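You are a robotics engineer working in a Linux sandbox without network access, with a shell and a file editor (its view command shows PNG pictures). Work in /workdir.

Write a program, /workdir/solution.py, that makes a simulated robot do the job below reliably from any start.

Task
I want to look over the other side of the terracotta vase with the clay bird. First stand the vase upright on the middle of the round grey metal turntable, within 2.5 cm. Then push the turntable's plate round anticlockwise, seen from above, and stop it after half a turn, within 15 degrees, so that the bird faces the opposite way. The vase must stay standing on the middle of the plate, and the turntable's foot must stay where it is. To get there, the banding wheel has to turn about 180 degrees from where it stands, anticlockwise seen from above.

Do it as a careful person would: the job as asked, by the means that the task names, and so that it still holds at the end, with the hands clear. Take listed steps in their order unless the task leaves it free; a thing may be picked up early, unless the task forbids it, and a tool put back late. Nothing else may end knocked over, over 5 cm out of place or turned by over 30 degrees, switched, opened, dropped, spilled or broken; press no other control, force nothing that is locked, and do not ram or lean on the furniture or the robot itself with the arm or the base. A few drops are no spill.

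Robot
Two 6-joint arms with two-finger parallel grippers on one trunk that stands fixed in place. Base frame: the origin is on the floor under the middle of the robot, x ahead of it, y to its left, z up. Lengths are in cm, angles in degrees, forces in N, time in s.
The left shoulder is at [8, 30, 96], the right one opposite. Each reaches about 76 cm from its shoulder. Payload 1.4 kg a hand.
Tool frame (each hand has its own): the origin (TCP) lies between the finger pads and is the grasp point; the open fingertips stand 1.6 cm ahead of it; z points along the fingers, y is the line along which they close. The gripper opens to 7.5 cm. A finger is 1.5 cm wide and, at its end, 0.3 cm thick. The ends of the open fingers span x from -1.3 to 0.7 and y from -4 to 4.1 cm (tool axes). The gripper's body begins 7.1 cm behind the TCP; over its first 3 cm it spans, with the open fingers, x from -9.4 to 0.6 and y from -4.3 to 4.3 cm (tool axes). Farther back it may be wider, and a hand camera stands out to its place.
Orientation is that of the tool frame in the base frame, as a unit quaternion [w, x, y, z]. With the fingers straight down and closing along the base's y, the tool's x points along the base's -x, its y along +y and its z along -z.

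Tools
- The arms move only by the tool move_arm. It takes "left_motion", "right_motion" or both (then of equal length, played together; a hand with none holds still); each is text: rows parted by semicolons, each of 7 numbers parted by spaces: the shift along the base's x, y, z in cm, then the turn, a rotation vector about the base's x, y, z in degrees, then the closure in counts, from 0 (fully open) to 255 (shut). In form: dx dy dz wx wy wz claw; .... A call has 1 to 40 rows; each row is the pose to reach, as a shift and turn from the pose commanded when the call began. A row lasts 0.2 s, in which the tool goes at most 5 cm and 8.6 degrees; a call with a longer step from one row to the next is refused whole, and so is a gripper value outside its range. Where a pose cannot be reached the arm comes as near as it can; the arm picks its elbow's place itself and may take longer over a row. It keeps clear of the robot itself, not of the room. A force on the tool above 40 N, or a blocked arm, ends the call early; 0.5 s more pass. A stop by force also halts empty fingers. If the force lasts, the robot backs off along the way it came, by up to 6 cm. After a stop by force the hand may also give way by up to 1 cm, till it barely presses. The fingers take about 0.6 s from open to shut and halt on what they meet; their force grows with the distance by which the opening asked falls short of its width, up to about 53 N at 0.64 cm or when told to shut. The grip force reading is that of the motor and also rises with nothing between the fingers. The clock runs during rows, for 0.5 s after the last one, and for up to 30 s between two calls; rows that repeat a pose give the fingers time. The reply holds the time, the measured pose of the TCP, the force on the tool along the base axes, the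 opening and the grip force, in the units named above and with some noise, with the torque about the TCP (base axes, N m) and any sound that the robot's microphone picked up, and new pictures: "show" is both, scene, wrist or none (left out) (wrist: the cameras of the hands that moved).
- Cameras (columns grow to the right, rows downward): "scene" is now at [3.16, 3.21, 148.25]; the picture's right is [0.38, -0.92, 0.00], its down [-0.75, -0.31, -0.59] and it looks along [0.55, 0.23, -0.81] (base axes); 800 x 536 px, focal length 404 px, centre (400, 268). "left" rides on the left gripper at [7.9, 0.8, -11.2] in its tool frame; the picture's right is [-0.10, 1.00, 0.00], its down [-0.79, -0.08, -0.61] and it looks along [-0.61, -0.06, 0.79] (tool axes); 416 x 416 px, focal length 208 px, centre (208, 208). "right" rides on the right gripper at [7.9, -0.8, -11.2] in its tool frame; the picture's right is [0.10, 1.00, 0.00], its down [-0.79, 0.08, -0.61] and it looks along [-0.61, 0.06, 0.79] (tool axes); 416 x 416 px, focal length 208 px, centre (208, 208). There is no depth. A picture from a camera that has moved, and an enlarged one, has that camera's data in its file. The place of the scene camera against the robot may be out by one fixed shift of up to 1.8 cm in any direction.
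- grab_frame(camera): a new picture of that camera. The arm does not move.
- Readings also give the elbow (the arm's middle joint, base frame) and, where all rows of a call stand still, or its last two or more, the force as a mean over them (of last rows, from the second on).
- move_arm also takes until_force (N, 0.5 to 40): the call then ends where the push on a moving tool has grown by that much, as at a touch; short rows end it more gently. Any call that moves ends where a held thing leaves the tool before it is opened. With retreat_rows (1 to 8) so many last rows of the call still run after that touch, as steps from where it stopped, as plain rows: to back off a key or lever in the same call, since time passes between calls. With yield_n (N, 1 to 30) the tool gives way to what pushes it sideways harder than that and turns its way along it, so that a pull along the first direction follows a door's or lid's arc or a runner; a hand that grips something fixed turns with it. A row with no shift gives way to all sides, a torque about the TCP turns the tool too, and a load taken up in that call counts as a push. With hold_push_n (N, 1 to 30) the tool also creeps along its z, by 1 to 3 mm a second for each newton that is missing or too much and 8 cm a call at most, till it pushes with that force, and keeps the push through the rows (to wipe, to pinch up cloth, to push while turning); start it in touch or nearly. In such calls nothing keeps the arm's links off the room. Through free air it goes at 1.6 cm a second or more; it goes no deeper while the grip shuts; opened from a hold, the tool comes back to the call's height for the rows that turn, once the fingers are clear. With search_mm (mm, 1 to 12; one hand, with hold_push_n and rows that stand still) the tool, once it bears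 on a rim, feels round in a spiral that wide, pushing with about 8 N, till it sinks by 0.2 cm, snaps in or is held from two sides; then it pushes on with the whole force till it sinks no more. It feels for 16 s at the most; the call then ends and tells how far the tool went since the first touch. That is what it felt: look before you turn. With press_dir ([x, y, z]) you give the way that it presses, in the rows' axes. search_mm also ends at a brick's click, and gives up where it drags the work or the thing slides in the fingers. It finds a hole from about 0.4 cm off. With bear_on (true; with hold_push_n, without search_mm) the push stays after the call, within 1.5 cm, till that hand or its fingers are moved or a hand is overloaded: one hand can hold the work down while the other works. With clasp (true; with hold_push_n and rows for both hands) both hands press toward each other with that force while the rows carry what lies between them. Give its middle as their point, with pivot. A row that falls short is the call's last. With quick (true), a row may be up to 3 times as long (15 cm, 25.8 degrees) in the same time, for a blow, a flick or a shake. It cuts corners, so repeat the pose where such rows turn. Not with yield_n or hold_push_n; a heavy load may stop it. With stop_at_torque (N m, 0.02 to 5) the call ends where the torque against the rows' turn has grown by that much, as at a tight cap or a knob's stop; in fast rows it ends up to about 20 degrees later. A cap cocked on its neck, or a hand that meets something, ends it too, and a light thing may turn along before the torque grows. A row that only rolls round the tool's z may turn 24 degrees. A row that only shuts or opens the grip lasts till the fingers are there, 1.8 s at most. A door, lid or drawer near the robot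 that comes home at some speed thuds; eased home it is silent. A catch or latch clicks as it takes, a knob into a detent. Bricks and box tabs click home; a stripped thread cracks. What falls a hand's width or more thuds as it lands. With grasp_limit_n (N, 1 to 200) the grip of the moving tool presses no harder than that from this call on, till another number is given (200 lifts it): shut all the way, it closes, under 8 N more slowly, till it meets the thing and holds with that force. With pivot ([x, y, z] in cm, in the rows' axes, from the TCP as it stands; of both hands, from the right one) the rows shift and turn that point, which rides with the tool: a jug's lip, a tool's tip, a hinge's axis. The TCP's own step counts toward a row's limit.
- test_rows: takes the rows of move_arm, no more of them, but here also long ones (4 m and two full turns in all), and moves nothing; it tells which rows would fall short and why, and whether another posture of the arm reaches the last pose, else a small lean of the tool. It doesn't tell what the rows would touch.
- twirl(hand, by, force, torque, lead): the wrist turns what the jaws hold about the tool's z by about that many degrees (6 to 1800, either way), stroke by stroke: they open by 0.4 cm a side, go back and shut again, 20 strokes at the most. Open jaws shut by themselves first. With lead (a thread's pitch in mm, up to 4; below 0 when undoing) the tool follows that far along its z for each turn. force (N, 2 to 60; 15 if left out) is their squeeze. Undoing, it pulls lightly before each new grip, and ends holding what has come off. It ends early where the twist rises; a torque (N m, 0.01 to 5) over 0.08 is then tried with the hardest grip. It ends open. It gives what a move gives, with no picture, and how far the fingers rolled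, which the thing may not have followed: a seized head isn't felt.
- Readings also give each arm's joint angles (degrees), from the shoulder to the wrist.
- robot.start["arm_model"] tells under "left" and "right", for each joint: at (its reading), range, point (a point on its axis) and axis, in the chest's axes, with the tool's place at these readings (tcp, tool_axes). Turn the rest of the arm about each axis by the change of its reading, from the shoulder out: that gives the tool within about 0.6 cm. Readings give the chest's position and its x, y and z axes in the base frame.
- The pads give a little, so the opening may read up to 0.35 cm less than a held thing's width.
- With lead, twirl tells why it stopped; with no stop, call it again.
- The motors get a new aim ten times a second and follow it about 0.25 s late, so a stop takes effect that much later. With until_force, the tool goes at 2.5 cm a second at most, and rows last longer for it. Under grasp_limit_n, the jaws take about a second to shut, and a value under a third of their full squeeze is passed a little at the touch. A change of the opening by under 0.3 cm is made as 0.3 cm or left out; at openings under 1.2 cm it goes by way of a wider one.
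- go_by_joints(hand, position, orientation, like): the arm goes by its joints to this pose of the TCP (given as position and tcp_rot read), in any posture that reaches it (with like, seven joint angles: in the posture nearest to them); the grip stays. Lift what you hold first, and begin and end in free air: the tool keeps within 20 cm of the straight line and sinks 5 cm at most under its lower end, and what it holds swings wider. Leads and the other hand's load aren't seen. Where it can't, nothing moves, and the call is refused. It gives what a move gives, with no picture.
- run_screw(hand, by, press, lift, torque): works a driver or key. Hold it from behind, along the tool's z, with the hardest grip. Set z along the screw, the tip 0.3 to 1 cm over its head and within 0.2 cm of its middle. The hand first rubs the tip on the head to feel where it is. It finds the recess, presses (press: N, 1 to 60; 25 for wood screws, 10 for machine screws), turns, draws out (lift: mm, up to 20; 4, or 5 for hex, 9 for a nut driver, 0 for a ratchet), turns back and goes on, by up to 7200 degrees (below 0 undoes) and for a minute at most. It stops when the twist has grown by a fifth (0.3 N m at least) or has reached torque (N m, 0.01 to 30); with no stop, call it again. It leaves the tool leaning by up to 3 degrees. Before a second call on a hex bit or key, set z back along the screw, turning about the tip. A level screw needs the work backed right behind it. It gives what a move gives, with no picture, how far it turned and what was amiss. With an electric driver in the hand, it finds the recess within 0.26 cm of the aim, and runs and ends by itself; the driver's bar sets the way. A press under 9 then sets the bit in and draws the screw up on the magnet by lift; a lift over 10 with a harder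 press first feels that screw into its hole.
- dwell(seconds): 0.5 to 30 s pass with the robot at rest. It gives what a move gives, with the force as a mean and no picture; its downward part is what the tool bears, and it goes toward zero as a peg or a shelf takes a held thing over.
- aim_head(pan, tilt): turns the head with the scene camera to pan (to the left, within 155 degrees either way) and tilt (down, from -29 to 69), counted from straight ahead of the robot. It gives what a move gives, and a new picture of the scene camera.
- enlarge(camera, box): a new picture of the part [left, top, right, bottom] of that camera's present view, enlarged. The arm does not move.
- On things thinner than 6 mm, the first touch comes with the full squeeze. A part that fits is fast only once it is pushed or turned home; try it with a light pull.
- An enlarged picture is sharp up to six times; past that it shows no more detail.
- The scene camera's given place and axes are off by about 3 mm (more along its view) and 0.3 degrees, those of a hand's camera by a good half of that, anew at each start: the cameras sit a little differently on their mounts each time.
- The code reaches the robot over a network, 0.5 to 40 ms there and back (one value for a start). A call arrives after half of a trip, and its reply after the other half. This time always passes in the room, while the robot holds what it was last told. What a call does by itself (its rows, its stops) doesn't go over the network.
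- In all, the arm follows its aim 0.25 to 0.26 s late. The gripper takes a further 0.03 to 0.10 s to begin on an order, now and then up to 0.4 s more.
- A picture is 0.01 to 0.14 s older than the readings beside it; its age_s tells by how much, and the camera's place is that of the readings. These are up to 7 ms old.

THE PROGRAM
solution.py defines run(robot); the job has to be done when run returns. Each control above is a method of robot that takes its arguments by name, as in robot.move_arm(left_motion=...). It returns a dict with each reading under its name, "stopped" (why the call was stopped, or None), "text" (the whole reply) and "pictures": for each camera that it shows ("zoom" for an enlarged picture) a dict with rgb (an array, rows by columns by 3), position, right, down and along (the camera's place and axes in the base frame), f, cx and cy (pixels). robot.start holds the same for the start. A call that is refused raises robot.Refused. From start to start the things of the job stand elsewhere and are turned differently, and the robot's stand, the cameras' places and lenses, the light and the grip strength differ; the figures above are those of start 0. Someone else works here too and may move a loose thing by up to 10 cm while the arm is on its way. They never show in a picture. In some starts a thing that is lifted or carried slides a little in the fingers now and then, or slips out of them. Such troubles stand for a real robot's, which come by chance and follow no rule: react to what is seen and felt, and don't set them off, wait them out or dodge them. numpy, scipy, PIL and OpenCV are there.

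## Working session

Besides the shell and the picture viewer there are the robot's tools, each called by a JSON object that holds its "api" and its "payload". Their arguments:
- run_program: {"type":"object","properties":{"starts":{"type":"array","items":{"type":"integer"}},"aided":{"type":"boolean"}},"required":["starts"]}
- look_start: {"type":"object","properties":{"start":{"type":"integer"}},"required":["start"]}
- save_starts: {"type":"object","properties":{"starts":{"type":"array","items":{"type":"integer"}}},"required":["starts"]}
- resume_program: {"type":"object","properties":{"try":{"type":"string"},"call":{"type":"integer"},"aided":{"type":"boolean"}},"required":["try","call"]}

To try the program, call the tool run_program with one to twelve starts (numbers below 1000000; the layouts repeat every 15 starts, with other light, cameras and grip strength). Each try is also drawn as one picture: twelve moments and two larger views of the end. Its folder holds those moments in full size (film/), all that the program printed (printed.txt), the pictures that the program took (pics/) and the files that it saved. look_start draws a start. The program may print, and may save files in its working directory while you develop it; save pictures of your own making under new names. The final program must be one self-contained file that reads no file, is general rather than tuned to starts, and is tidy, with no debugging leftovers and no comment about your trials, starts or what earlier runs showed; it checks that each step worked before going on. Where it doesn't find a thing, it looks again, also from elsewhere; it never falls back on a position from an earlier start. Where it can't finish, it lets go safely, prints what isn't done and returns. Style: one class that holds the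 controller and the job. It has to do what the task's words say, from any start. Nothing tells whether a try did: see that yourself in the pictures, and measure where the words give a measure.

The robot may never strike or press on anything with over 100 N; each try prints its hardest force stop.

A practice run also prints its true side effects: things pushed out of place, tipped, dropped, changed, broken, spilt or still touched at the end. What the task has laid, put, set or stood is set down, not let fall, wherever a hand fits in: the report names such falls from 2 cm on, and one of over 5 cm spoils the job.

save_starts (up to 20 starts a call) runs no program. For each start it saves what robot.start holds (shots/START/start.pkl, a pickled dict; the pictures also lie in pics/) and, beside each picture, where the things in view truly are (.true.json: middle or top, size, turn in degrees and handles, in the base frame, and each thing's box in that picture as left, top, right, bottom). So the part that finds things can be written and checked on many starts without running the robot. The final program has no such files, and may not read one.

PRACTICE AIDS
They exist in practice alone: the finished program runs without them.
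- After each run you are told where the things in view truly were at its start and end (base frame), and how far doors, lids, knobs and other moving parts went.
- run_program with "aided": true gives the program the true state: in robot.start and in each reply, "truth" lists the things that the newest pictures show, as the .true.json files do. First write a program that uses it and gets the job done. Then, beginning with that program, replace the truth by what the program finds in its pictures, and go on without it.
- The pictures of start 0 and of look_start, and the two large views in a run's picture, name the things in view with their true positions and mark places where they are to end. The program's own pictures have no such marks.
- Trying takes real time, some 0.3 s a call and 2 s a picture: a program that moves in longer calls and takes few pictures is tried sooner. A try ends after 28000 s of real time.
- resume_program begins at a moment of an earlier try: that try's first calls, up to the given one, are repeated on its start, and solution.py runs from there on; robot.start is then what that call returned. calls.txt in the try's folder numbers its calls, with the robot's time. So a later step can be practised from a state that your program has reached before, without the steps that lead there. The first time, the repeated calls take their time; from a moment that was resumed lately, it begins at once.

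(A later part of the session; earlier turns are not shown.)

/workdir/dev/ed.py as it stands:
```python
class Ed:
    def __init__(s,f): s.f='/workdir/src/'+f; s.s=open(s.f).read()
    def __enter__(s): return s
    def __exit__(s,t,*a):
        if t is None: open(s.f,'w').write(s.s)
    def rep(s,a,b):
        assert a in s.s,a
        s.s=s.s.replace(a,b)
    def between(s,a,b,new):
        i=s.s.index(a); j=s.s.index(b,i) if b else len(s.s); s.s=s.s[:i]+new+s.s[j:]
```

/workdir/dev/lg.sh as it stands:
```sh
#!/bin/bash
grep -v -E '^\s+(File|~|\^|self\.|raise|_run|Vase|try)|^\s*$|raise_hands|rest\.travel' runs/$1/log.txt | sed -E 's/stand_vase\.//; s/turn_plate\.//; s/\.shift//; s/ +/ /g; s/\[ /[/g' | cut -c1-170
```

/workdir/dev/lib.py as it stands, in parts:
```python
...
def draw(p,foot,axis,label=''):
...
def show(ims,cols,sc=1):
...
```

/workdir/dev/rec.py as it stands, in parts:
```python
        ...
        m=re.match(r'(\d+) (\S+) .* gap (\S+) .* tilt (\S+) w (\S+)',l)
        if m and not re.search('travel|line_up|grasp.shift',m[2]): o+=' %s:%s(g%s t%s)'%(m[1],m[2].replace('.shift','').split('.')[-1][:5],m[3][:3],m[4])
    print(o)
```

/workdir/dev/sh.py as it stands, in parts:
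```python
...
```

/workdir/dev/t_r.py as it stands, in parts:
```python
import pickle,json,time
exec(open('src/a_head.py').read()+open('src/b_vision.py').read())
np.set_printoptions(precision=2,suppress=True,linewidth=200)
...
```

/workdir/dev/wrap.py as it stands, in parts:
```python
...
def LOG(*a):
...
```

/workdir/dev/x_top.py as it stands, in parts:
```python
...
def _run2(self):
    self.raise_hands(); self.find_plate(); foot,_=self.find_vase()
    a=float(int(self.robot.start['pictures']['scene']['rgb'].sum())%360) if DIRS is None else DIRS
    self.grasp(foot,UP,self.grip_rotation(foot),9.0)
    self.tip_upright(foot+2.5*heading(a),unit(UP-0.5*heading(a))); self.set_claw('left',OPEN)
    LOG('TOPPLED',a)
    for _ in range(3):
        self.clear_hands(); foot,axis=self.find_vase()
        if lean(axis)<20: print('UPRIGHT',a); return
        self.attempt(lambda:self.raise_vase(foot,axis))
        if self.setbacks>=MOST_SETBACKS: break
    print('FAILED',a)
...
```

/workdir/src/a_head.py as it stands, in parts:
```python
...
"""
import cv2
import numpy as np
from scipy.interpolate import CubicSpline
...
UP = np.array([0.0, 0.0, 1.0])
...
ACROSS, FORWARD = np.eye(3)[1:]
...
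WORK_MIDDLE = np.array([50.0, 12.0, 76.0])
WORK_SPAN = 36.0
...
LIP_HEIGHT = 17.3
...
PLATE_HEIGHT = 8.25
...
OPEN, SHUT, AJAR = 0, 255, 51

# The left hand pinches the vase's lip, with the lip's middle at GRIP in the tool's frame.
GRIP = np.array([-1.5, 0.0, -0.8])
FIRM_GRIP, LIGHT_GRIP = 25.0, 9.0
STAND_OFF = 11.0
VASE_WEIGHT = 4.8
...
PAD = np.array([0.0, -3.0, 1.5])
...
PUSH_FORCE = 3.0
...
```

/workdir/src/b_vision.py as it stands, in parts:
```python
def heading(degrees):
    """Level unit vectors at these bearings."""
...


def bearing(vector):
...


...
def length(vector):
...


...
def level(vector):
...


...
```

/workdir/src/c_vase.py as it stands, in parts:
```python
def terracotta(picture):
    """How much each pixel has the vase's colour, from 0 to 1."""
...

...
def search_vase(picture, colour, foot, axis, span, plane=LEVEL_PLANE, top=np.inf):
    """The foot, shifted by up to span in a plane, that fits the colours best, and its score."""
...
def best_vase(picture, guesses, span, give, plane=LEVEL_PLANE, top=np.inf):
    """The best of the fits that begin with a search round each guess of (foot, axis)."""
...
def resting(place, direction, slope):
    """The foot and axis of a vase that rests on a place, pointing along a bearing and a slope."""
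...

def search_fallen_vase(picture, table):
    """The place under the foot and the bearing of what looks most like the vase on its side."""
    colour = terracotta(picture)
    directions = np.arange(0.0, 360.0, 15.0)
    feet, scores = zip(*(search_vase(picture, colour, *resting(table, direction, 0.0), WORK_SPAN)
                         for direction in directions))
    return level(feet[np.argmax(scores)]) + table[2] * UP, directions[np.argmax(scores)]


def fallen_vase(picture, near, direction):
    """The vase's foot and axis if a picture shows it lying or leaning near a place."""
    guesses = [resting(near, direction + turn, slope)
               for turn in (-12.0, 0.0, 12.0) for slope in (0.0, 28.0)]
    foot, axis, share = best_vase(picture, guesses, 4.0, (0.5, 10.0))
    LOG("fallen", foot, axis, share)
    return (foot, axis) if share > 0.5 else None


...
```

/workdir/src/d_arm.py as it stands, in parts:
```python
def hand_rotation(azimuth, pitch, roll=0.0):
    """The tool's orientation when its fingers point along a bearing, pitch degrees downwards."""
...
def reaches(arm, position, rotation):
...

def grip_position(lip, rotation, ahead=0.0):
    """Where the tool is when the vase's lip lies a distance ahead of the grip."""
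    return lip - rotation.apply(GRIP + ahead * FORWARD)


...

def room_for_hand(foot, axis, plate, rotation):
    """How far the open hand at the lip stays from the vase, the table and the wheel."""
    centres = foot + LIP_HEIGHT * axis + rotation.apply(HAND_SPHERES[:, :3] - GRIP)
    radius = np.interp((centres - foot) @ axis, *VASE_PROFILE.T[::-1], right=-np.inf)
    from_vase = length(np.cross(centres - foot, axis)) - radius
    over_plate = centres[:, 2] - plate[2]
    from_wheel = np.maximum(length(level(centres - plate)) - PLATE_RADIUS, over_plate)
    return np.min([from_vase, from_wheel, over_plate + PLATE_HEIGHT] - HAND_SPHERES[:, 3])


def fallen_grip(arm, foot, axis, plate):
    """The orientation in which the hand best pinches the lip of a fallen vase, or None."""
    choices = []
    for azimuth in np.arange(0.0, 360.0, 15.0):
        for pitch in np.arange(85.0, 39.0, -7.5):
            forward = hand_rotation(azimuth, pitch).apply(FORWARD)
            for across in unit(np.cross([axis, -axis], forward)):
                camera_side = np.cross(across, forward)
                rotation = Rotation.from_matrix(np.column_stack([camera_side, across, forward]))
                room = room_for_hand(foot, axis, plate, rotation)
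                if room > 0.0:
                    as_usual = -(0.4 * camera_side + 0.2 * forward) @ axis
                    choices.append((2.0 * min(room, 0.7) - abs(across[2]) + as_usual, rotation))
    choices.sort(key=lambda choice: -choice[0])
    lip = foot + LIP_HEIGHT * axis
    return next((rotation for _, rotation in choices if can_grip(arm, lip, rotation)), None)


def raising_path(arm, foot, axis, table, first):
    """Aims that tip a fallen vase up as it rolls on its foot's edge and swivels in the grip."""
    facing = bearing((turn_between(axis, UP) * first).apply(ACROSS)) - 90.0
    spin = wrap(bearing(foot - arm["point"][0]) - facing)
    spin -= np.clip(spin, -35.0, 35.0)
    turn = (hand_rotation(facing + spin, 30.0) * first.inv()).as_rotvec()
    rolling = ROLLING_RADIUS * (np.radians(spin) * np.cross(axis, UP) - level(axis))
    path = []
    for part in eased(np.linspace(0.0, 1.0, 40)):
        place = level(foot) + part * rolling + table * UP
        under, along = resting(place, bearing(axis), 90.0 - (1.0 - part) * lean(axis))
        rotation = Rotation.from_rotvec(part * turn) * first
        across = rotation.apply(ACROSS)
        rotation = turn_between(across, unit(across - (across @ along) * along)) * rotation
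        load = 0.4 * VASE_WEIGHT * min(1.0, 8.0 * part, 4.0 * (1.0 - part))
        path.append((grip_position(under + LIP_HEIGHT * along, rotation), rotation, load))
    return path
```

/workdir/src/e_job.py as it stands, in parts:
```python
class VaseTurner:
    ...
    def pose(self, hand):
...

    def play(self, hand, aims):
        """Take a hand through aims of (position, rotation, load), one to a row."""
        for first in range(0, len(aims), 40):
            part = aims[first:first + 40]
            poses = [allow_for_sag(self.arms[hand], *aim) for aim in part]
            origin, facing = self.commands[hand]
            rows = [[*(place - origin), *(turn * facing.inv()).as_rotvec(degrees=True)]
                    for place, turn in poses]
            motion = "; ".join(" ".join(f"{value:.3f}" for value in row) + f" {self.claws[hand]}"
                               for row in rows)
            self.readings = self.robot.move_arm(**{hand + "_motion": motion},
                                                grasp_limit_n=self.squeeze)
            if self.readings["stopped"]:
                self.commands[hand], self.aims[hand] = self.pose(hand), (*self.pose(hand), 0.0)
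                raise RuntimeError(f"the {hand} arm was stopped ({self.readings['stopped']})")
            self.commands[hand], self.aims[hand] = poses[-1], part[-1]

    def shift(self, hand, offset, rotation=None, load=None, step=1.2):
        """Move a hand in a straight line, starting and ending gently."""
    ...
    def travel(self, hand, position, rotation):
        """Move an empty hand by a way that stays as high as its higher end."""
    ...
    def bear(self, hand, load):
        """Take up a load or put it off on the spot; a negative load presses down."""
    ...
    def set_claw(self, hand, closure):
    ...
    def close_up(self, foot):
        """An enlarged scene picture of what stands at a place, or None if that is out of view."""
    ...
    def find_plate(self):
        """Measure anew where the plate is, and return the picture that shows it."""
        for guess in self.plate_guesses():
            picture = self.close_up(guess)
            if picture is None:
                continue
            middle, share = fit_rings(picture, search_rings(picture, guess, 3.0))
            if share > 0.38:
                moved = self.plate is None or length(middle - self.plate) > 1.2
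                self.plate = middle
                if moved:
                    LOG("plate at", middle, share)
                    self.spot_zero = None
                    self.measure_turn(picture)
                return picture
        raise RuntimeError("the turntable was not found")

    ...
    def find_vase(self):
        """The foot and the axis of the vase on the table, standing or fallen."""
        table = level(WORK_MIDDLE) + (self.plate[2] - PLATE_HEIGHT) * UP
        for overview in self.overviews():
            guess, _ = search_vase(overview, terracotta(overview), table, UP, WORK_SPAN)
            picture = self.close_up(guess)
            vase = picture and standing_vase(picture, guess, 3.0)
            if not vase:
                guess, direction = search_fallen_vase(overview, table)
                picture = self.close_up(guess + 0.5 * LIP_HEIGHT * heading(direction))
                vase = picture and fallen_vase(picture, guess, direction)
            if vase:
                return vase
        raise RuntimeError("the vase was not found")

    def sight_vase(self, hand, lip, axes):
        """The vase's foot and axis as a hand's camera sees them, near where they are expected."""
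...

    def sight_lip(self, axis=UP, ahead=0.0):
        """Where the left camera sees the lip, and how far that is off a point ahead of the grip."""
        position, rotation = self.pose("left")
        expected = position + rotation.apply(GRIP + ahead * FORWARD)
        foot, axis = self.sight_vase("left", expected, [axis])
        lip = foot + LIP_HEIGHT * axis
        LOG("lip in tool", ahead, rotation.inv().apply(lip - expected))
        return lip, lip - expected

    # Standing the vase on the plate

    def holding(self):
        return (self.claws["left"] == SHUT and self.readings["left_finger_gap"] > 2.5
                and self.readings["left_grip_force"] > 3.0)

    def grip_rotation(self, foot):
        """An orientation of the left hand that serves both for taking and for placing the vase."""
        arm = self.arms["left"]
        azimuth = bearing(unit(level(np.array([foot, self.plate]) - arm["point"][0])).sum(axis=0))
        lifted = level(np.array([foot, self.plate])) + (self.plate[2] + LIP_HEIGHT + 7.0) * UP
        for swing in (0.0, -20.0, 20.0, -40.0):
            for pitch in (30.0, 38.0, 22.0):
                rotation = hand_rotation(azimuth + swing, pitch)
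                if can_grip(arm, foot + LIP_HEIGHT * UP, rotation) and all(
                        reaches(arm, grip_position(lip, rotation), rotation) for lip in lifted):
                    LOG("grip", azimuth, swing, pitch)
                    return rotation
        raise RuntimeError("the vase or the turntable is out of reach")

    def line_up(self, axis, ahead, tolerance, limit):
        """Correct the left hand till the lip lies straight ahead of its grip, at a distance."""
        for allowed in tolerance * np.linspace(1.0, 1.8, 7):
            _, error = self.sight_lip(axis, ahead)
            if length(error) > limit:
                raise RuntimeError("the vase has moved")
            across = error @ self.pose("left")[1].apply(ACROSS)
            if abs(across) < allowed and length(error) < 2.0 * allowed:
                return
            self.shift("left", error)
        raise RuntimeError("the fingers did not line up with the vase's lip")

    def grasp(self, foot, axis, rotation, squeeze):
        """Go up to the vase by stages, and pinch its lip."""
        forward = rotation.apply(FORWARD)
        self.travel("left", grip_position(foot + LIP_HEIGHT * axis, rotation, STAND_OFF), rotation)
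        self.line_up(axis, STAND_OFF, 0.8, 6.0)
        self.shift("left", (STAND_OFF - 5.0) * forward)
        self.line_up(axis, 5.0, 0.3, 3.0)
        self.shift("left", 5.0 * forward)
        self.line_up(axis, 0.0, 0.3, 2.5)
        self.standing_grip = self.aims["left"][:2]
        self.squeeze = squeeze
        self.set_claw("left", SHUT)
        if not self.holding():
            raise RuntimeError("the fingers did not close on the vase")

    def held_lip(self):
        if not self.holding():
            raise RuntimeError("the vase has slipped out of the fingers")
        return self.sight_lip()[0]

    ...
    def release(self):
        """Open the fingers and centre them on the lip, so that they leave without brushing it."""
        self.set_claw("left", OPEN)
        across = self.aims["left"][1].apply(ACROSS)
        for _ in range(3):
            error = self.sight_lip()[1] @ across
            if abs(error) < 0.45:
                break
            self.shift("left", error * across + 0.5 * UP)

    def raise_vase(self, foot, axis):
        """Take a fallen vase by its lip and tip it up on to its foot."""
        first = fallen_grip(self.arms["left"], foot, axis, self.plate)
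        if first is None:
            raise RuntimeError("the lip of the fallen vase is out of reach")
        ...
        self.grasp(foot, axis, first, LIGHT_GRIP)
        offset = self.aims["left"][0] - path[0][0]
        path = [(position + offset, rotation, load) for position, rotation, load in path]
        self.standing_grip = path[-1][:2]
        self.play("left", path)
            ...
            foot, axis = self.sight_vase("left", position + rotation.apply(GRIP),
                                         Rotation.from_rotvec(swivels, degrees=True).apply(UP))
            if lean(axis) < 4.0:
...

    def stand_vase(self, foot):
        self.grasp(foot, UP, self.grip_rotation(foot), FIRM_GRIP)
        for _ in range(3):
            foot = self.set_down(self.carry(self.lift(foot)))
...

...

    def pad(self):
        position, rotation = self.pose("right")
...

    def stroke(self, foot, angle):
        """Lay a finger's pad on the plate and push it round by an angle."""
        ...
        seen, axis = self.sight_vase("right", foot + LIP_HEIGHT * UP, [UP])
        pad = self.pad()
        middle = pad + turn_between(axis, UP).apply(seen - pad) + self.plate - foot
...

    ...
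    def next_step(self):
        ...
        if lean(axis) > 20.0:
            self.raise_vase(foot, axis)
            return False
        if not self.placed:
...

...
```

{"api": "run_program", "payload": {"starts": [45,46,47], "aided": true}}

```text
start 45: the program ran to its end; ended at 42 s after 33 calls; force stops 0; side effects: vase tipped; picture: runs/019_start45/film.png
truly, at the start (base frame, cm): bird vase middle [49.1, 28.3, 84.0], turned 146.0 degrees; banding wheel plate top [46.8, -1.1, 83.5], turned -51.0 degrees; banding wheel middle [46.8, -1.1, 82.9], turned to -0.0 degrees (shut 0.0, open 360.0); clay ball middle [38.2, 37.7, 76.5]; banding wheel stand middle [46.8, -1.1, 78.2], turned -51.0 degrees; right table drawer middle [67.3, -23.1, 66.9], slid to 0.0 (shut 0.0, open 25.0); clay tub lid middle [60.5, 57.9, 80.4], turned -41.0 degrees; rolled clay beak middle [68.1, 10.6, 76.0]; clay tub middle [60.5, 57.9, 77.9], turned -41.0 degrees; round rolling board middle [69.9, 12.5, 75.5], turned -51.0 degrees; small round clay cutter middle [16.4, 64.4, 76.3], turned -51.0 degrees; needle tool middle [78.1, -7.1, 75.8], turned 45.0 degrees; kingfisher sketch middle [78.8, 45.8, 75.3], its own corners [[66.1, 43.7, 75.3], [76.5, 33.2, 75.3], [91.5, 47.8, 75.3], [81.2, 58.4, 75.3]], 100% lying open
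truly, at the end (base frame, cm): bird vase middle [54.9, 13.4, 79.4], turned -152.0 degrees; banding wheel plate top [46.8, -1.1, 83.5], turned -51.0 degrees; banding wheel middle [46.8, -1.1, 82.9], turned to -0.0 degrees (shut 0.0, open 360.0); clay ball middle [38.2, 37.7, 76.5]; clay tub lid middle [60.5, 57.9, 80.4], turned -41.0 degrees; small round clay cutter middle [16.4, 64.4, 76.3], turned -51.0 degrees; fan rotor middle [46.0, 79.7, 101.8], turned to 0.0 degrees (shut 0.0, open 180.0); clay tub middle [60.5, 57.9, 77.9], turned -41.0 degrees; banding wheel stand middle [46.8, -1.1, 78.2], turned -51.0 degrees; large round clay cutter middle [23.3, 73.3, 76.3], turned -51.0 degrees
truly, parts that move: banding wheel turns from 0 (shut) to 360 (open) degrees: -0 at the start, -0 to -0 on the way, -0 at the end; right table drawer slides from 0 (shut) to 250 (open) mm: 0 at the start, 0 to 0 on the way, 0 at the end; fan rotor turns from 0 (shut) to 180 (open) degrees: 0 at the start, 0 to 0 on the way, 0 at the end
Setback: the lip of the fallen vase is out of reach.
Setback: the lip of the fallen vase is out of reach.
FAILED 255.0

start 46: the program ran to its end; ended at 78 s after 59 calls; force stops 0; side effects: none; picture: runs/019_start46/film.png
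truly, at the start (base frame, cm): bird vase middle [55.4, 35.8, 84.8], turned 166.0 degrees; banding wheel plate top [49.5, -1.8, 84.3], turned -44.0 degrees; banding wheel middle [49.5, -1.8, 83.7], turned to -0.0 degrees (shut 0.0, open 360.0); clay ball middle [36.4, 35.8, 77.3]; desk fan speed dial middle [38.2, 75.7, 80.8], turned to 0.0 degrees (shut 0.0, open 120.0); small round clay cutter middle [11.5, 59.7, 77.1], turned -44.0 degrees; clay tub lid middle [56.1, 58.4, 81.2], turned -34.0 degrees; clay tub middle [56.1, 58.4, 78.7], turned -34.0 degrees; fan rotor middle [39.2, 78.4, 102.6], turned to 0.0 degrees (shut 0.0, open 180.0); desk fan middle [40.6, 82.3, 96.0], turned -20.0 degrees; banding wheel stand middle [49.5, -1.8, 79.0], turned -44.0 degrees; right table drawer middle [72.4, -21.2, 67.7], slid to 0.0 (shut 0.0, open 25.0)
truly, at the end (base frame, cm): bird vase middle [57.1, 47.9, 84.8], turned -73.0 degrees; banding wheel plate top [49.5, -1.8, 84.3], turned -44.0 degrees; banding wheel middle [49.5, -1.8, 83.7], turned to -0.0 degrees (shut 0.0, open 360.0); clay ball middle [36.4, 35.8, 77.3]; fan rotor middle [39.2, 78.4, 102.6], turned to 0.0 degrees (shut 0.0, open 180.0); clay tub lid middle [56.1, 58.4, 81.2], turned -34.0 degrees; small round clay cutter middle [11.5, 59.7, 77.1], turned -44.0 degrees; clay tub middle [56.1, 58.4, 78.7], turned -34.0 degrees; banding wheel stand middle [49.5, -1.8, 79.0], turned -44.0 degrees; large round clay cutter middle [17.4, 69.4, 77.1], turned -44.0 degrees; left table drawer middle [22.0, 27.3, 67.7], slid to 0.0 (shut 0.0, open 25.0)
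truly, parts that move: banding wheel turns from 0 (shut) to 360 (open) degrees: -0 at the start, -0 to -0 on the way, -0 at the end; desk fan speed dial turns from 0 (shut) to 120 (open) degrees: 0 at the start, 0 to 0 on the way, 0 at the end; fan rotor turns from 0 (shut) to 180 (open) degrees: 0 at the start, 0 to 0 on the way, 0 at the end; right table drawer slides from 0 (shut) to 250 (open) mm: 0 at the start, 0 to 0 on the way, 0 at the end; left table drawer slides from 0 (shut) to 250 (open) mm: 0 at the start, 0 to 0 on the way, 0 at the end
UPRIGHT 173.0

start 47: the program ran to its end; ended at 59 s after 42 calls; force stops 0; side effects: vase tipped; picture: runs/019_start47/film.png
truly, at the start (base frame, cm): bird vase middle [50.1, 31.1, 84.6], turned -58.0 degrees; banding wheel plate top [52.3, -0.3, 84.2], turned -43.0 degrees; banding wheel middle [52.3, -0.3, 83.5], turned to -0.0 degrees (shut 0.0, open 360.0); clay ball middle [38.6, 37.1, 77.1]; small round clay cutter middle [13.4, 60.7, 76.9], turned -43.0 degrees; large round clay cutter middle [19.1, 70.4, 76.9], turned -43.0 degrees; desk fan speed dial middle [39.9, 77.0, 80.6], turned to 0.0 degrees (shut 0.0, open 120.0); clay tub lid middle [58.0, 60.0, 81.0], turned -33.0 degrees; clay tub middle [58.0, 60.0, 78.5], turned -33.0 degrees; fan rotor middle [40.8, 79.7, 102.4], turned to 0.0 degrees (shut 0.0, open 180.0); desk fan middle [42.2, 83.7, 95.9], turned -19.0 degrees; banding wheel stand middle [52.3, -0.3, 78.8], turned -43.0 degrees; right table drawer middle [75.5, -19.4, 67.5], slid to 0.0 (shut 0.0, open 25.0)
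truly, at the end (base frame, cm): bird vase middle [36.2, 22.6, 80.2], turned -83.0 degrees; banding wheel plate top [52.3, -0.3, 84.2], turned -43.0 degrees; banding wheel middle [52.3, -0.3, 83.5], turned to -0.0 degrees (shut 0.0, open 360.0); clay ball middle [38.6, 37.1, 77.1]; banding wheel stand middle [52.3, -0.3, 78.8], turned -43.0 degrees; round rolling board middle [73.3, 16.3, 76.2], turned -43.0 degrees; clay tub lid middle [58.0, 60.0, 81.0], turned -33.0 degrees; clay tub middle [58.0, 60.0, 78.5], turned -33.0 degrees; kingfisher sketch middle [77.8, 50.4, 76.0], its own corners [[65.5, 46.7, 75.9], [77.2, 37.6, 76.0], [90.1, 54.1, 75.9], [78.5, 63.3, 76.0]], 100% lying open; talc bottle cap middle [84.2, 8.0, 85.3], turned -43.0 degrees
truly, parts that move: banding wheel turns from 0 (shut) to 360 (open) degrees: -0 at the start, -0 to -0 on the way, -0 at the end; desk fan speed dial turns from 0 (shut) to 120 (open) degrees: 0 at the start, 0 to 0 on the way, 0 at the end; fan rotor turns from 0 (shut) to 180 (open) degrees: 0 at the start, 0 to 0 on the way, 0 at the end; right table drawer slides from 0 (shut) to 250 (open) mm: 0 at the start, 0 to 0 on the way, 0 at the end
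Setback: the vase is not where the left hand expects it.
Setback: the vase is not where the left hand expects it.
FAILED 194.0
```

```bash
cd /workdir && python dev/rec.py runs/019*
```

```text
019_start45 TOPPLED 255.00
  fallen [51.66 22.29 79.98] [0.39 -0.92 -0.02] 0.69 SETBACK the lip of the fallen vase is out of reach
  fallen [51.66 22.29 79.97] [0.39 -0.92 -0.01] 0.69 SETBACK the lip of the fallen vase is out of reach
019_start46 TOPPLED 173.00
  fallen [54.5 48.36 81.65] [-0.86 -0.51 -0.03] 0.66 s.84 s.55 s.58 s.61 s.68 s.76 48:set_c(g5.8 t95) 49:raise(g5.8 t4) s.75 51:set_c(g7.4 t0) s.76 53:relea(g7.4 t0) s.79 55:clear(g7.4 t0)
019_start47 TOPPLED 194.00
  fallen [32.1 21.58 80.64] [0.99 0.11 0.03] 0.59 s.46 SETBACK the vase is not where the left hand expects it 34:clear(g7.4 t91)
  fallen [32.23 21.67 80.63] [0.99 0.11 0.03] 0.60 s.42 SETBACK the vase is not where the left hand expects it
```

```bash
cd /workdir && cat > dev/lie2.py <<'E'
exec(open('/workdir/dev/lib.py').read())
ims=[]
for d in sys.argv[1:]:
    L=pickle.load(open(f'{d}/log.pkl','rb'))
    ks=[k for k,e in enumerate(L) if 'scene' in e['pictures'] and e['T']['bird vase']['tilt']>40]
    k=ks[0]; e=L[k]; p=e['pictures']['scene']; tz=e['T']['banding wheel plate']['top'][2]-8.25
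    import re
    tz=float(re.search(r'plate at \[(.*)\]',open(d+'/log.txt').read())[1].split()[2])-8.25
    g,a=search_fallen_vase(p,level(WORK_MIDDLE)+tz*UP); z=L[k+2]['pictures']['zoom']
    for flip in (0,1):
        aa=a+180*flip; gg=g+flip*15.5*heading(a)
        f,ax,sh=best_vase(z,[resting(gg,aa+t,s) for t in(-12.,0,12) for s in (0.,28.)],4.,(.5,10))
        print(d,aa,f,ax,sh,search_vase(z,terracotta(z),f,ax,1)[1]); ims.append(draw(z,f,ax,d))
show(ims,4,.42)
E
python dev/lie2.py runs/019*
```

```text
runs/019_start45 300.0 [51.66 22.29 79.98] [ 0.39 -0.92 -0.02] 0.6925 0.8044880996515722
runs/019_start45 480.0 [57.11  9.56 79.75] [-0.5   0.85  0.19] 0.5393258426966292 0.5236878712972005
runs/019_start46 210.0 [54.5  48.36 81.64] [-0.86 -0.51 -0.03] 0.6727688787185355 0.9165806543259394
runs/019_start46 390.0 [42.52 41.55 79.49] [0.85 0.46 0.27] 0.4738955823293173 0.5278289101340554
runs/019_start47 15.0 [32.1  21.58 80.65] [0.99 0.11 0.03] 0.5938144329896907 0.5822156925791317
runs/019_start47 195.0 [45.9  23.09 81.13] [-0.99 -0.12  0.02] 0.8705636743215032 0.9328570365905762
```

View /tmp/v.png

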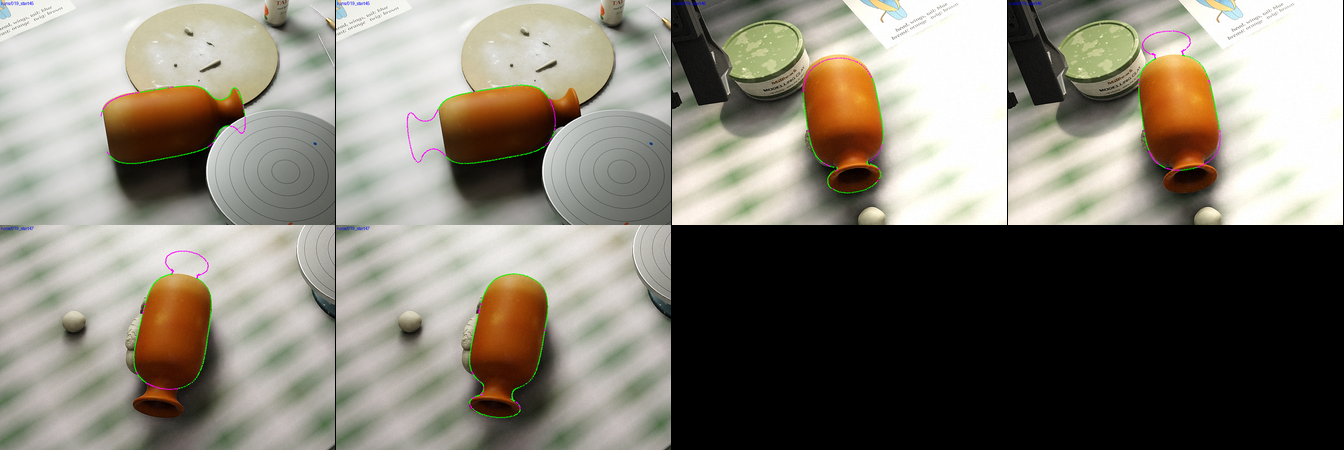

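```bash
cd /workdir && python - <<'E'
exec(open('/workdir/dev/ed.py').read())
with Ed('a_head.py') as e:
    e.rep("import cv2\n","from collections import namedtuple\n\nimport cv2\n")
    e.between("# The left hand pinches","STAND_OFF =",'''# Holds of the left hand: a height on the vase's axis, and where that lies in the tool's frame.
Hold = namedtuple("Hold", "height point")
LIP = Hold(LIP_HEIGHT, np.array([-1.5, 0.0, -0.8]))
BELLY = Hold(5.0, np.array([1.7, 0.0, 3.4]))
FIRM_GRIP, LIGHT_GRIP = 25.0, 9.0
''')
with Ed('c_vase.py') as e:
    e.between("def search_fallen_vase(","    foot, axis, share = best_vase(picture, guesses, 4.0",'''def search_fallen_vase(picture, table):
    """The place under the belly and the bearing of what looks most like the vase on its side."""
    colour = terracotta(picture)
    directions = np.arange(0.0, 360.0, 15.0)
    feet, scores = zip(*(search_vase(picture, colour, *resting(table, direction, 0.0), WORK_SPAN)
                         for direction in directions))
    foot, direction = feet[np.argmax(scores)], directions[np.argmax(scores)]
    return level(foot) + 7.0 * heading(direction) + table[2] * UP, direction


def fallen_vase(picture, near, direction):
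    """The vase's foot and axis if a picture shows it lying or leaning, either way round."""
    guesses = [resting(near - 7.0 * heading(direction + turn), direction + turn, slope)
               for turn in (-8.0, 8.0, 172.0, 188.0) for slope in (0.0, 28.0)]
''')
with Ed('d_arm.py') as e:
    e.between("def grip_position(","def room_for_hand",'''def grip_position(hold, foot, axis, rotation, ahead=0.0):
    """Where the tool is when the vase lies a distance ahead of its place in a hold."""
    return foot + hold.height * axis - rotation.apply(hold.point + ahead * FORWARD)


def can_grip(arm, hold, foot, axis, rotation):
    """Whether an arm reaches a hold on the vase, and the stand-off before it."""
    return all(reaches(arm, grip_position(hold, foot, axis, rotation, ahead), rotation)
               for ahead in (0.0, STAND_OFF))


''')
    e.rep("HAND_SPHERES[:, :3] - GRIP","HAND_SPHERES[:, :3] - LIP.point")
    e.rep('''def fallen_grip(arm, foot, axis, plate):
    """The orientation in which the hand best pinches the lip of a fallen vase, or None."""''','''def fallen_grips(foot, axis, plate):
    """The orientations in which the hand can pinch the lip of a fallen vase, the best first."""''')
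    e.between("    choices.sort(","def raising_path",'''    return [rotation for _, rotation in sorted(choices, key=lambda choice: -choice[0])]


''')
    e.rep("grip_position(under + LIP_HEIGHT * along, rotation)","grip_position(LIP, under, along, rotation)")
with Ed('e_job.py') as e:
    e.rep("self.close_up(guess + 0.5 * LIP_HEIGHT * heading(direction))","self.close_up(guess)")
    e.between("    def sight_lip(","    # Standing the vase",'''    def sight_hold(self, hold=LIP, axis=UP, ahead=0.0):
        """Where the left camera sees a hold on the vase, and how far off its place that is."""
        expected = self.tool_point("left", hold.point + ahead * FORWARD)
        foot, axis = self.sight_vase("left", expected + (LIP_HEIGHT - hold.height) * axis, [axis])
        seen = foot + hold.height * axis
        LOG("lip in tool", ahead, self.pose("left")[1].inv().apply(seen - expected))
        return seen, seen - expected

''')
    e.rep("self.sight_lip()","self.sight_hold()")
    e.between("    def pad(self):","    def stroke","")
    e.rep("self.pad()",'self.tool_point("right", PAD)')
    e.rep("    def play(self",'''    def tool_point(self, hand, point):
        position, rotation = self.pose(hand)
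        return position + rotation.apply(point)

    def play(self''')
    e.rep("(self.plate[2] + LIP_HEIGHT + 7.0)","(self.plate[2] + 7.0)")
    e.between("                if can_grip(arm, foot","                    LOG(",'''                if can_grip(arm, LIP, foot, UP, rotation) and all(
                        reaches(arm, position, rotation)
                        for position in grip_position(LIP, lifted, UP, rotation)):
''')
    e.between("    def line_up(","            if length(error) > limit",'''    def line_up(self, hold, axis, ahead, tolerance, limit):
        """Correct the left hand till the hold on the vase lies straight ahead, at a distance."""
        for allowed in tolerance * np.linspace(1.0, 1.8, 7):
            _, error = self.sight_hold(hold, axis, ahead)
''')
    e.rep("with the vase's lip\")","with the vase\")")
    e.between("    def grasp(","        self.standing_grip = self.aims",'''    def approach(self, hold, foot, axis, rotation):
        """Bring the open left hand up to a hold on the vase, by stages."""
        self.travel("left", grip_position(hold, foot, axis, rotation, STAND_OFF), rotation)
        self.line_up(hold, axis, STAND_OFF, 0.8, 6.0)
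        self.shift("left", (STAND_OFF - 5.0) * rotation.apply(FORWARD))
        self.line_up(hold, axis, 5.0, 0.3, 3.0)
        self.shift("left", 5.0 * rotation.apply(FORWARD))
        self.line_up(hold, axis, 0.0, 0.3, 2.5)

    def pinch(self, squeeze):
''')
    e.between("    def raise_vase(","        offset = self.aims[\"left\"][0] - path",'''    def pull_back(self, foot, axis, rotation):
        """Draw a fallen vase over the table by its belly, foot first."""
        self.approach(BELLY, foot, axis, rotation)
        self.bear("left", -PUSH_FORCE)
        self.pinch(LIGHT_GRIP)
        self.shift("left", -11.0 * level(axis), step=0.8)
        self.bear("left", 0.0)
        self.set_claw("left", OPEN)

    def recover(self, foot, axis):
        """Raise a fallen vase, or first bring its lip within reach."""
        along = [hand_rotation(bearing(axis), pitch) for pitch in (60.0, 75.0, 45.0)]
        for hold, rotations, remedy in (
                (LIP, fallen_grips(foot, axis, self.plate), self.raise_vase),
                (BELLY, along, self.pull_back)):
            for rotation in rotations:
                if can_grip(self.arms["left"], hold, foot, axis, rotation):
                    return remedy(foot, axis, rotation)
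        raise RuntimeError("the vase has fallen over out of reach")

    def raise_vase(self, foot, axis, rotation):
        """Take a fallen vase by its lip and tip it up on to its foot."""
        path = raising_path(self.arms["left"], foot, axis, self.plate[2] - PLATE_HEIGHT, rotation)
        self.approach(LIP, foot, axis, rotation)
        self.pinch(LIGHT_GRIP)
''')
    e.between("            position, rotation = self.pose(\"left\")\n            swivels","                                         Rotation.from_rotvec(swivels",'''            swivels = np.outer([0.0, -14.0, 14.0, -28.0, 28.0], self.pose("left")[1].apply(ACROSS))
            foot, axis = self.sight_vase("left", self.tool_point("left", LIP.point),
''')
    e.rep("        self.grasp(foot, UP, self.grip_rotation(foot), FIRM_GRIP)\n","        self.approach(LIP, foot, UP, self.grip_rotation(foot))\n        self.pinch(FIRM_GRIP)\n")
    e.rep("            self.raise_vase(foot, axis)\n","            self.recover(foot, axis)\n")
E
sed -i 's/self.grasp(foot,UP,self.grip_rotation(foot),9.0)/self.approach(LIP,foot,UP,self.grip_rotation(foot)); self.pinch(9.0)/; s/self.raise_vase(foot,axis)/self.recover(foot,axis)/; s/range(3)/range(5)/' dev/x_top.py
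sed -i 's/line_up|grasp.shift/line_up|approach.shift/; s/ o+=. %s:%s(g%s t%s).%(m\[1\]/&/' dev/rec.py
grep -n GRIP src/*.py | grep -v _GRIP; dev/build.sh dev dev/x_top.py
```

```text
(no output)
```

{"api": "run_program", "payload": {"starts": [45,47], "aided": true}}

```text
start 45: the program ran to its end; ended at 80 s after 65 calls; force stops 0; side effects: vase tipped; vase is still touched; picture: runs/020_start45/film.png
truly, at the start (base frame, cm): bird vase middle [49.1, 28.3, 84.0], turned 146.0 degrees; banding wheel plate top [46.8, -1.1, 83.5], turned -51.0 degrees; banding wheel middle [46.8, -1.1, 82.9], turned to -0.0 degrees (shut 0.0, open 360.0); clay ball middle [38.2, 37.7, 76.5]; banding wheel stand middle [46.8, -1.1, 78.2], turned -51.0 degrees; right table drawer middle [67.3, -23.1, 66.9], slid to 0.0 (shut 0.0, open 25.0); clay tub lid middle [60.5, 57.9, 80.4], turned -41.0 degrees; rolled clay beak middle [68.1, 10.6, 76.0]; clay tub middle [60.5, 57.9, 77.9], turned -41.0 degrees; round rolling board middle [69.9, 12.5, 75.5], turned -51.0 degrees; small round clay cutter middle [16.4, 64.4, 76.3], turned -51.0 degrees; needle tool middle [78.1, -7.1, 75.8], turned 45.0 degrees; kingfisher sketch middle [78.8, 45.8, 75.3], its own corners [[66.1, 43.7, 75.3], [76.5, 33.2, 75.3], [91.5, 47.8, 75.3], [81.2, 58.4, 75.3]], 100% lying open
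truly, at the end (base frame, cm): bird vase middle [55.5, 15.5, 79.4], turned -147.0 degrees; banding wheel plate top [46.8, -1.1, 83.5], turned -30.0 degrees; banding wheel middle [46.8, -1.1, 82.9], turned to 20.8 degrees (shut 0.0, open 360.0); clay pellet middle [67.2, 15.7, 76.0], turned -31.0 degrees; rolled clay beak middle [68.3, 10.6, 76.0]; round rolling board middle [70.0, 12.4, 75.5], turned -51.0 degrees; banding wheel stand middle [46.8, -1.1, 78.2], turned -51.0 degrees; clay sliver middle [72.2, 11.6, 75.9], turned 61.0 degrees; small clay lump middle [74.1, 15.2, 76.1]; talc bottle cap middle [79.5, 2.9, 84.6], turned -51.0 degrees; talc bottle middle [79.5, 2.9, 80.1], turned -51.0 degrees; needle tool middle [78.1, -7.1, 75.8], turned 45.0 degrees; ball stylus middle [91.2, 19.6, 75.8], turned -58.0 degrees; kingfisher sketch middle [78.8, 45.8, 75.3], its own corners [[66.1, 43.7, 75.3], [76.5, 33.2, 75.3], [91.5, 47.8, 75.3], [81.2, 58.4, 75.3]], 100% lying open; fine brush middle [84.5, -12.9, 76.4], turned 39.0 degrees; modelling stick middle [94.3, 23.7, 75.8], turned -46.0 degrees
truly, parts that move: banding wheel turns from 0 (shut) to 360 (open) degrees: -0 at the start, -0.1 to 20.8 on the way, 20.8 at the end; right table drawer slides from 0 (shut) to 250 (open) mm: 0 at the start, 0 to 0 on the way, 0 at the end; fan rotor turns from 0 (shut) to 180 (open) degrees: 0 at the start, 0 to 0 on the way, 0 at the end
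Setback: the fingers did not line up with the vase.
Setback: the vase has moved.
FAILED 255.0

start 47: the program ran to its end; ended at 31 s after 23 calls; force stops 0; side effects: vase tipped; picture: runs/020_start47/film.png
truly, at the start (base frame, cm): bird vase middle [50.1, 31.1, 84.6], turned -58.0 degrees; banding wheel plate top [52.3, -0.3, 84.2], turned -43.0 degrees; banding wheel middle [52.3, -0.3, 83.5], turned to -0.0 degrees (shut 0.0, open 360.0); clay ball middle [38.6, 37.1, 77.1]; small round clay cutter middle [13.4, 60.7, 76.9], turned -43.0 degrees; large round clay cutter middle [19.1, 70.4, 76.9], turned -43.0 degrees; desk fan speed dial middle [39.9, 77.0, 80.6], turned to 0.0 degrees (shut 0.0, open 120.0); clay tub lid middle [58.0, 60.0, 81.0], turned -33.0 degrees; clay tub middle [58.0, 60.0, 78.5], turned -33.0 degrees; fan rotor middle [40.8, 79.7, 102.4], turned to 0.0 degrees (shut 0.0, open 180.0); desk fan middle [42.2, 83.7, 95.9], turned -19.0 degrees; banding wheel stand middle [52.3, -0.3, 78.8], turned -43.0 degrees; right table drawer middle [75.5, -19.4, 67.5], slid to 0.0 (shut 0.0, open 25.0)
truly, at the end (base frame, cm): bird vase middle [41.8, 26.3, 80.3], turned -99.0 degrees; banding wheel plate top [52.3, -0.3, 84.2], turned -43.0 degrees; banding wheel middle [52.3, -0.3, 83.5], turned to -0.0 degrees (shut 0.0, open 360.0); clay ball middle [38.6, 37.1, 77.1]; clay pellet middle [70.2, 19.2, 76.6], turned -23.0 degrees; banding wheel stand middle [52.3, -0.3, 78.8], turned -43.0 degrees; rolled clay beak middle [71.9, 14.2, 76.6]; clay tub lid middle [58.0, 60.0, 81.0], turned -33.0 degrees; round rolling board middle [73.3, 16.3, 76.2], turned -43.0 degrees; clay tub middle [58.0, 60.0, 78.5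], turned -33.0 degrees; small clay lump middle [77.1, 19.5, 76.7]; clay sliver middle [75.7, 15.7, 76.6], turned 69.0 degrees; kingfisher sketch middle [77.8, 50.4, 76.0], its own corners [[65.5, 46.7, 75.9], [77.2, 37.6, 76.0], [90.1, 54.1, 75.9], [78.5, 63.3, 76.0]], 100% lying open
truly, parts that move: banding wheel turns from 0 (shut) to 360 (open) degrees: -0 at the start, -0 to -0 on the way, -0 at the end; desk fan speed dial turns from 0 (shut) to 120 (open) degrees: 0 at the start, 0 to 0 on the way, 0 at the end; fan rotor turns from 0 (shut) to 180 (open) degrees: 0 at the start, 0 to 0 on the way, 0 at the end; right table drawer slides from 0 (shut) to 250 (open) mm: 0 at the start, 0 to 0 on the way, 0 at the end
               borne + part * gain) for part in eased(times)])
                      ^^^^^^^^^^^^^^^^^^^^^^^^^^^^^^^^^^^^^^^^^^^^^^^
  File "solution.py", line 505, in play
    raise RuntimeError(f"the {hand} arm was stopped ({self.readings['stopped']})")
RuntimeError: the left arm was stopped (stopped in row 7 (left hand): the held thing left the tool; the commanded pose is now the measured one)
```

```bash
cd /workdir && python dev/rec.py runs/020*
```

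```text
020_start45 TOPPLED 255.00
  fallen [54.15 26.14 80.02] [0.5 -0.86 0.13] 0.95 s.72 s.84 s.80 s.92 s.89 s.89 s.82 s.67 s.93 s.91 s.85 s.78 SETBACK the fingers did not line up with the vase 57:clear(g7.4 t91)
  fallen [51.57 24.08 79.95] [0.47 -0.88 -0.02] 0.83 s.93 SETBACK the vase has moved
020_start47
```

```bash
cd /workdir && dev/lg.sh 020_start45 | sed -n '/fallen/,$p' | grep -v "sight left"; python dev/sh.py runs/020_start45 4 0.8 37 41 47 55; dev/lg.sh 020_start47 | grep -E '^2[0-9] '
```

```text
 fallen [54.15 26.14 80.02] [0.5 -0.86 0.13] 0.95
31 approach.travel t44 l [55.68 16.14 105.85] Fz -3.9 gap 7.48 | v [11.3 18.7 -11.1] yaw 44.0 tilt 78 w -0.0
32 approach.travel t46 l [55.37 15.92 90.5 ] Fz 0.5 gap 7.48 | v [11.3 18.7 -11.1] yaw 44.0 tilt 78 w -0.0
 lip in tool 11.00 [-4.6 -0.98 -0.23]
34 approach.line_up t48 l [56.88 12.18 92.8 ] Fz -1.4 gap 7.48 | v [11.3 18.7 -11.1] yaw 44.0 tilt 78 w -0.0
 lip in tool 11.00 [-0.13 -1.01 0.66]
36 approach.line_up t49 l [56.72 11.38 92.4 ] Fz 2.0 gap 7.48 | v [11.3 18.7 -11.1] yaw 44.0 tilt 78 w -0.0
 lip in tool 11.00 [0.3 -0.45 0.23]
38 raise_vase.approach t51 l [59.09 10.7 86.63] Fz -0.3 gap 7.48 | v [11.3 18.7 -11.1] yaw 44.0 tilt 78 w -0.0
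 lip in tool 5.00 [-0.05 0.46 -0.03]
40 approach.line_up t52 l [59.49 10.74 86.88] Fz 0.3 gap 7.48 | v [11.3 18.7 -11.1] yaw 44.0 tilt 78 w -0.0
 lip in tool 5.00 [0.32 0.24 0.09]
42 raise_vase.approach t54 l [61.79 10.15 82.72] Fz 0.9 gap 7.48 | v [11.7 18.5 -10.7] yaw 37.0 tilt 82 w -0.0
 lip in tool 0.00 [0.14 0.69 0.98]
44 approach.line_up t56 l [62.68 10.43 81.81] Fz -0.3 gap 7.48 | v [10.4 18.2 -10.6] yaw 50.0 tilt 79 w -0.0
 lip in tool 0.00 [0.31 -1.09 -1.21]
46 approach.line_up t57 l [60.79 10.45 80.56] Fz -1.4 gap 7.48 | v [9.7 17.7 -10. ] yaw 61.0 tilt 81 w -0.0
 lip in tool 0.00 [-1.54 -1.15 -1.08]
48 approach.line_up t58 l [60.05 8.76 81.73] Fz -2.4 gap 7.48 | v [9. 17. -9.2] yaw 123.0 tilt 84 w -0.0
 lip in tool 0.00 [0.58 -0.94 0.07]
50 approach.line_up t59 l [59.51 8.46 81.5 ] Fz -0.6 gap 7.48 | v [8.8 16.7 -9.4] yaw 174.0 tilt 87 w 0.1
 lip in tool 0.00 [0.61 -0.97 0.47]
52 approach.line_up t61 l [59.34 8.33 81.47] Fz 0.3 gap 7.46 | v [8.9 16.7 -9.4] yaw 176.0 tilt 87 w 0.1
 lip in tool 0.00 [0.73 -0.92 0.51]
54 approach.line_up t62 l [59.24 8.24 81.45] Fz 1.9 gap 7.46 | v [8.9 16.8 -9.4] yaw 179.0 tilt 87 w -0.1
 lip in tool 0.00 [0.97 -0.81 0.45]
56 approach.line_up t63 l [59.11 8.22 81.48] Fz 3.7 gap 7.45 | v [9. 16.8 -9.4] yaw 178.0 tilt 87 w 0.1
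 SETBACK the fingers did not line up with the vase
57 clear_hands t65 l [57.31 8.85 85.34] Fz -3.2 gap 7.48 | v [8.7 16.6 -9.9] yaw -147.0 tilt 91 w 20.8
 standing [50.84 18.71 75.4 ] 0.15
 fallen [51.57 24.08 79.95] [0.47 -0.88 -0.02] 0.83
63 approach.travel t77 l [53.61 13.68 99.55] Fz -3.3 gap 7.48 | v [8.7 16.6 -9.9] yaw -147.0 tilt 91 w 20.8
64 approach.travel t80 l [54.68 13.09 83.97] Fz 3.7 gap 7.5 | v [8.7 16.6 -9.9] yaw -147.0 tilt 91 w 20.8
 lip in tool 11.00 [-4.47 -0.98 -4.76]
 SETBACK the vase has moved
20 approach t25 l [51.41 30.83 89.57] Fz 0.7 gap 7.49 | v [-2.2 31.4 -8.3] yaw -58.0 tilt 0 w -0.0
22 pinch.set_claw t28 l [51.42 30.81 89.58] Fz 0.8 gap 5.82 | v [-2.2 31.4 -8.3] yaw -58.0 tilt 0 w -0.0
23 tip_upright t31 l [45.61 29.26 89.41] Fz -2.0 gap 3.9 STOP stopped in row 7 (left hand): the held thing left the tool; the commanded pose is now the measured one | v [
```

View /workdir/runs/020_start45/film.png

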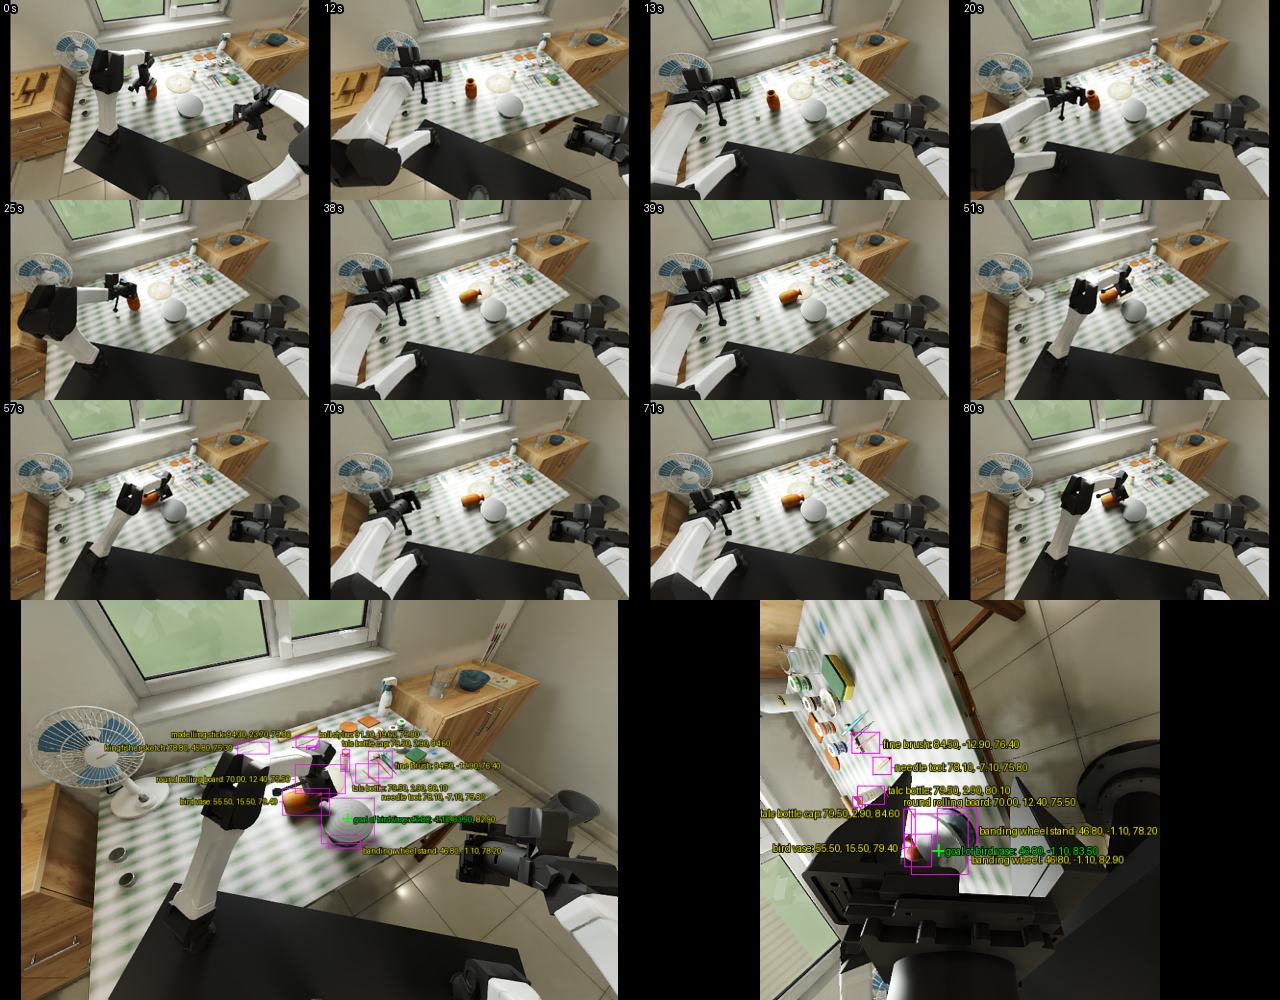

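```bash
cd /workdir && python - <<'E'
import pickle,glob,re,collections
L=pickle.load(open('/workdir/runs/020_start45/log.pkl','rb'))
std=lambda t:[l for l in t.split('\n') if not re.match(r'(clock|left_|right_|chest|head|left joints|right joints)',l)]
for k in (57,58,63,64): print(k,L[k]['stopped'],std(L[k]['text']),[x for x in L[k] if x not in L[31]], L[k]['left_position'])
print([e['left_position'] for e in L[58:63] if 'left_position' in e])
E
```

```text
57 None [] [] [57.31, 8.85, 85.34]
58 None ["left hand out of reach, approached as far as the arm can: row 5 (row 5: the arm can't take that pose from this posture; short by 2.9 cm and 0.0 degrees)"] [] [57.32, 8.53, 99.36]
63 None [] [] [53.61, 13.68, 99.55]
64 None [] [] [54.68, 13.09, 83.97]
[[57.32, 8.53, 99.36], [30.82, 44.3, 99.16], [30.82, 44.3, 99.16]]
```

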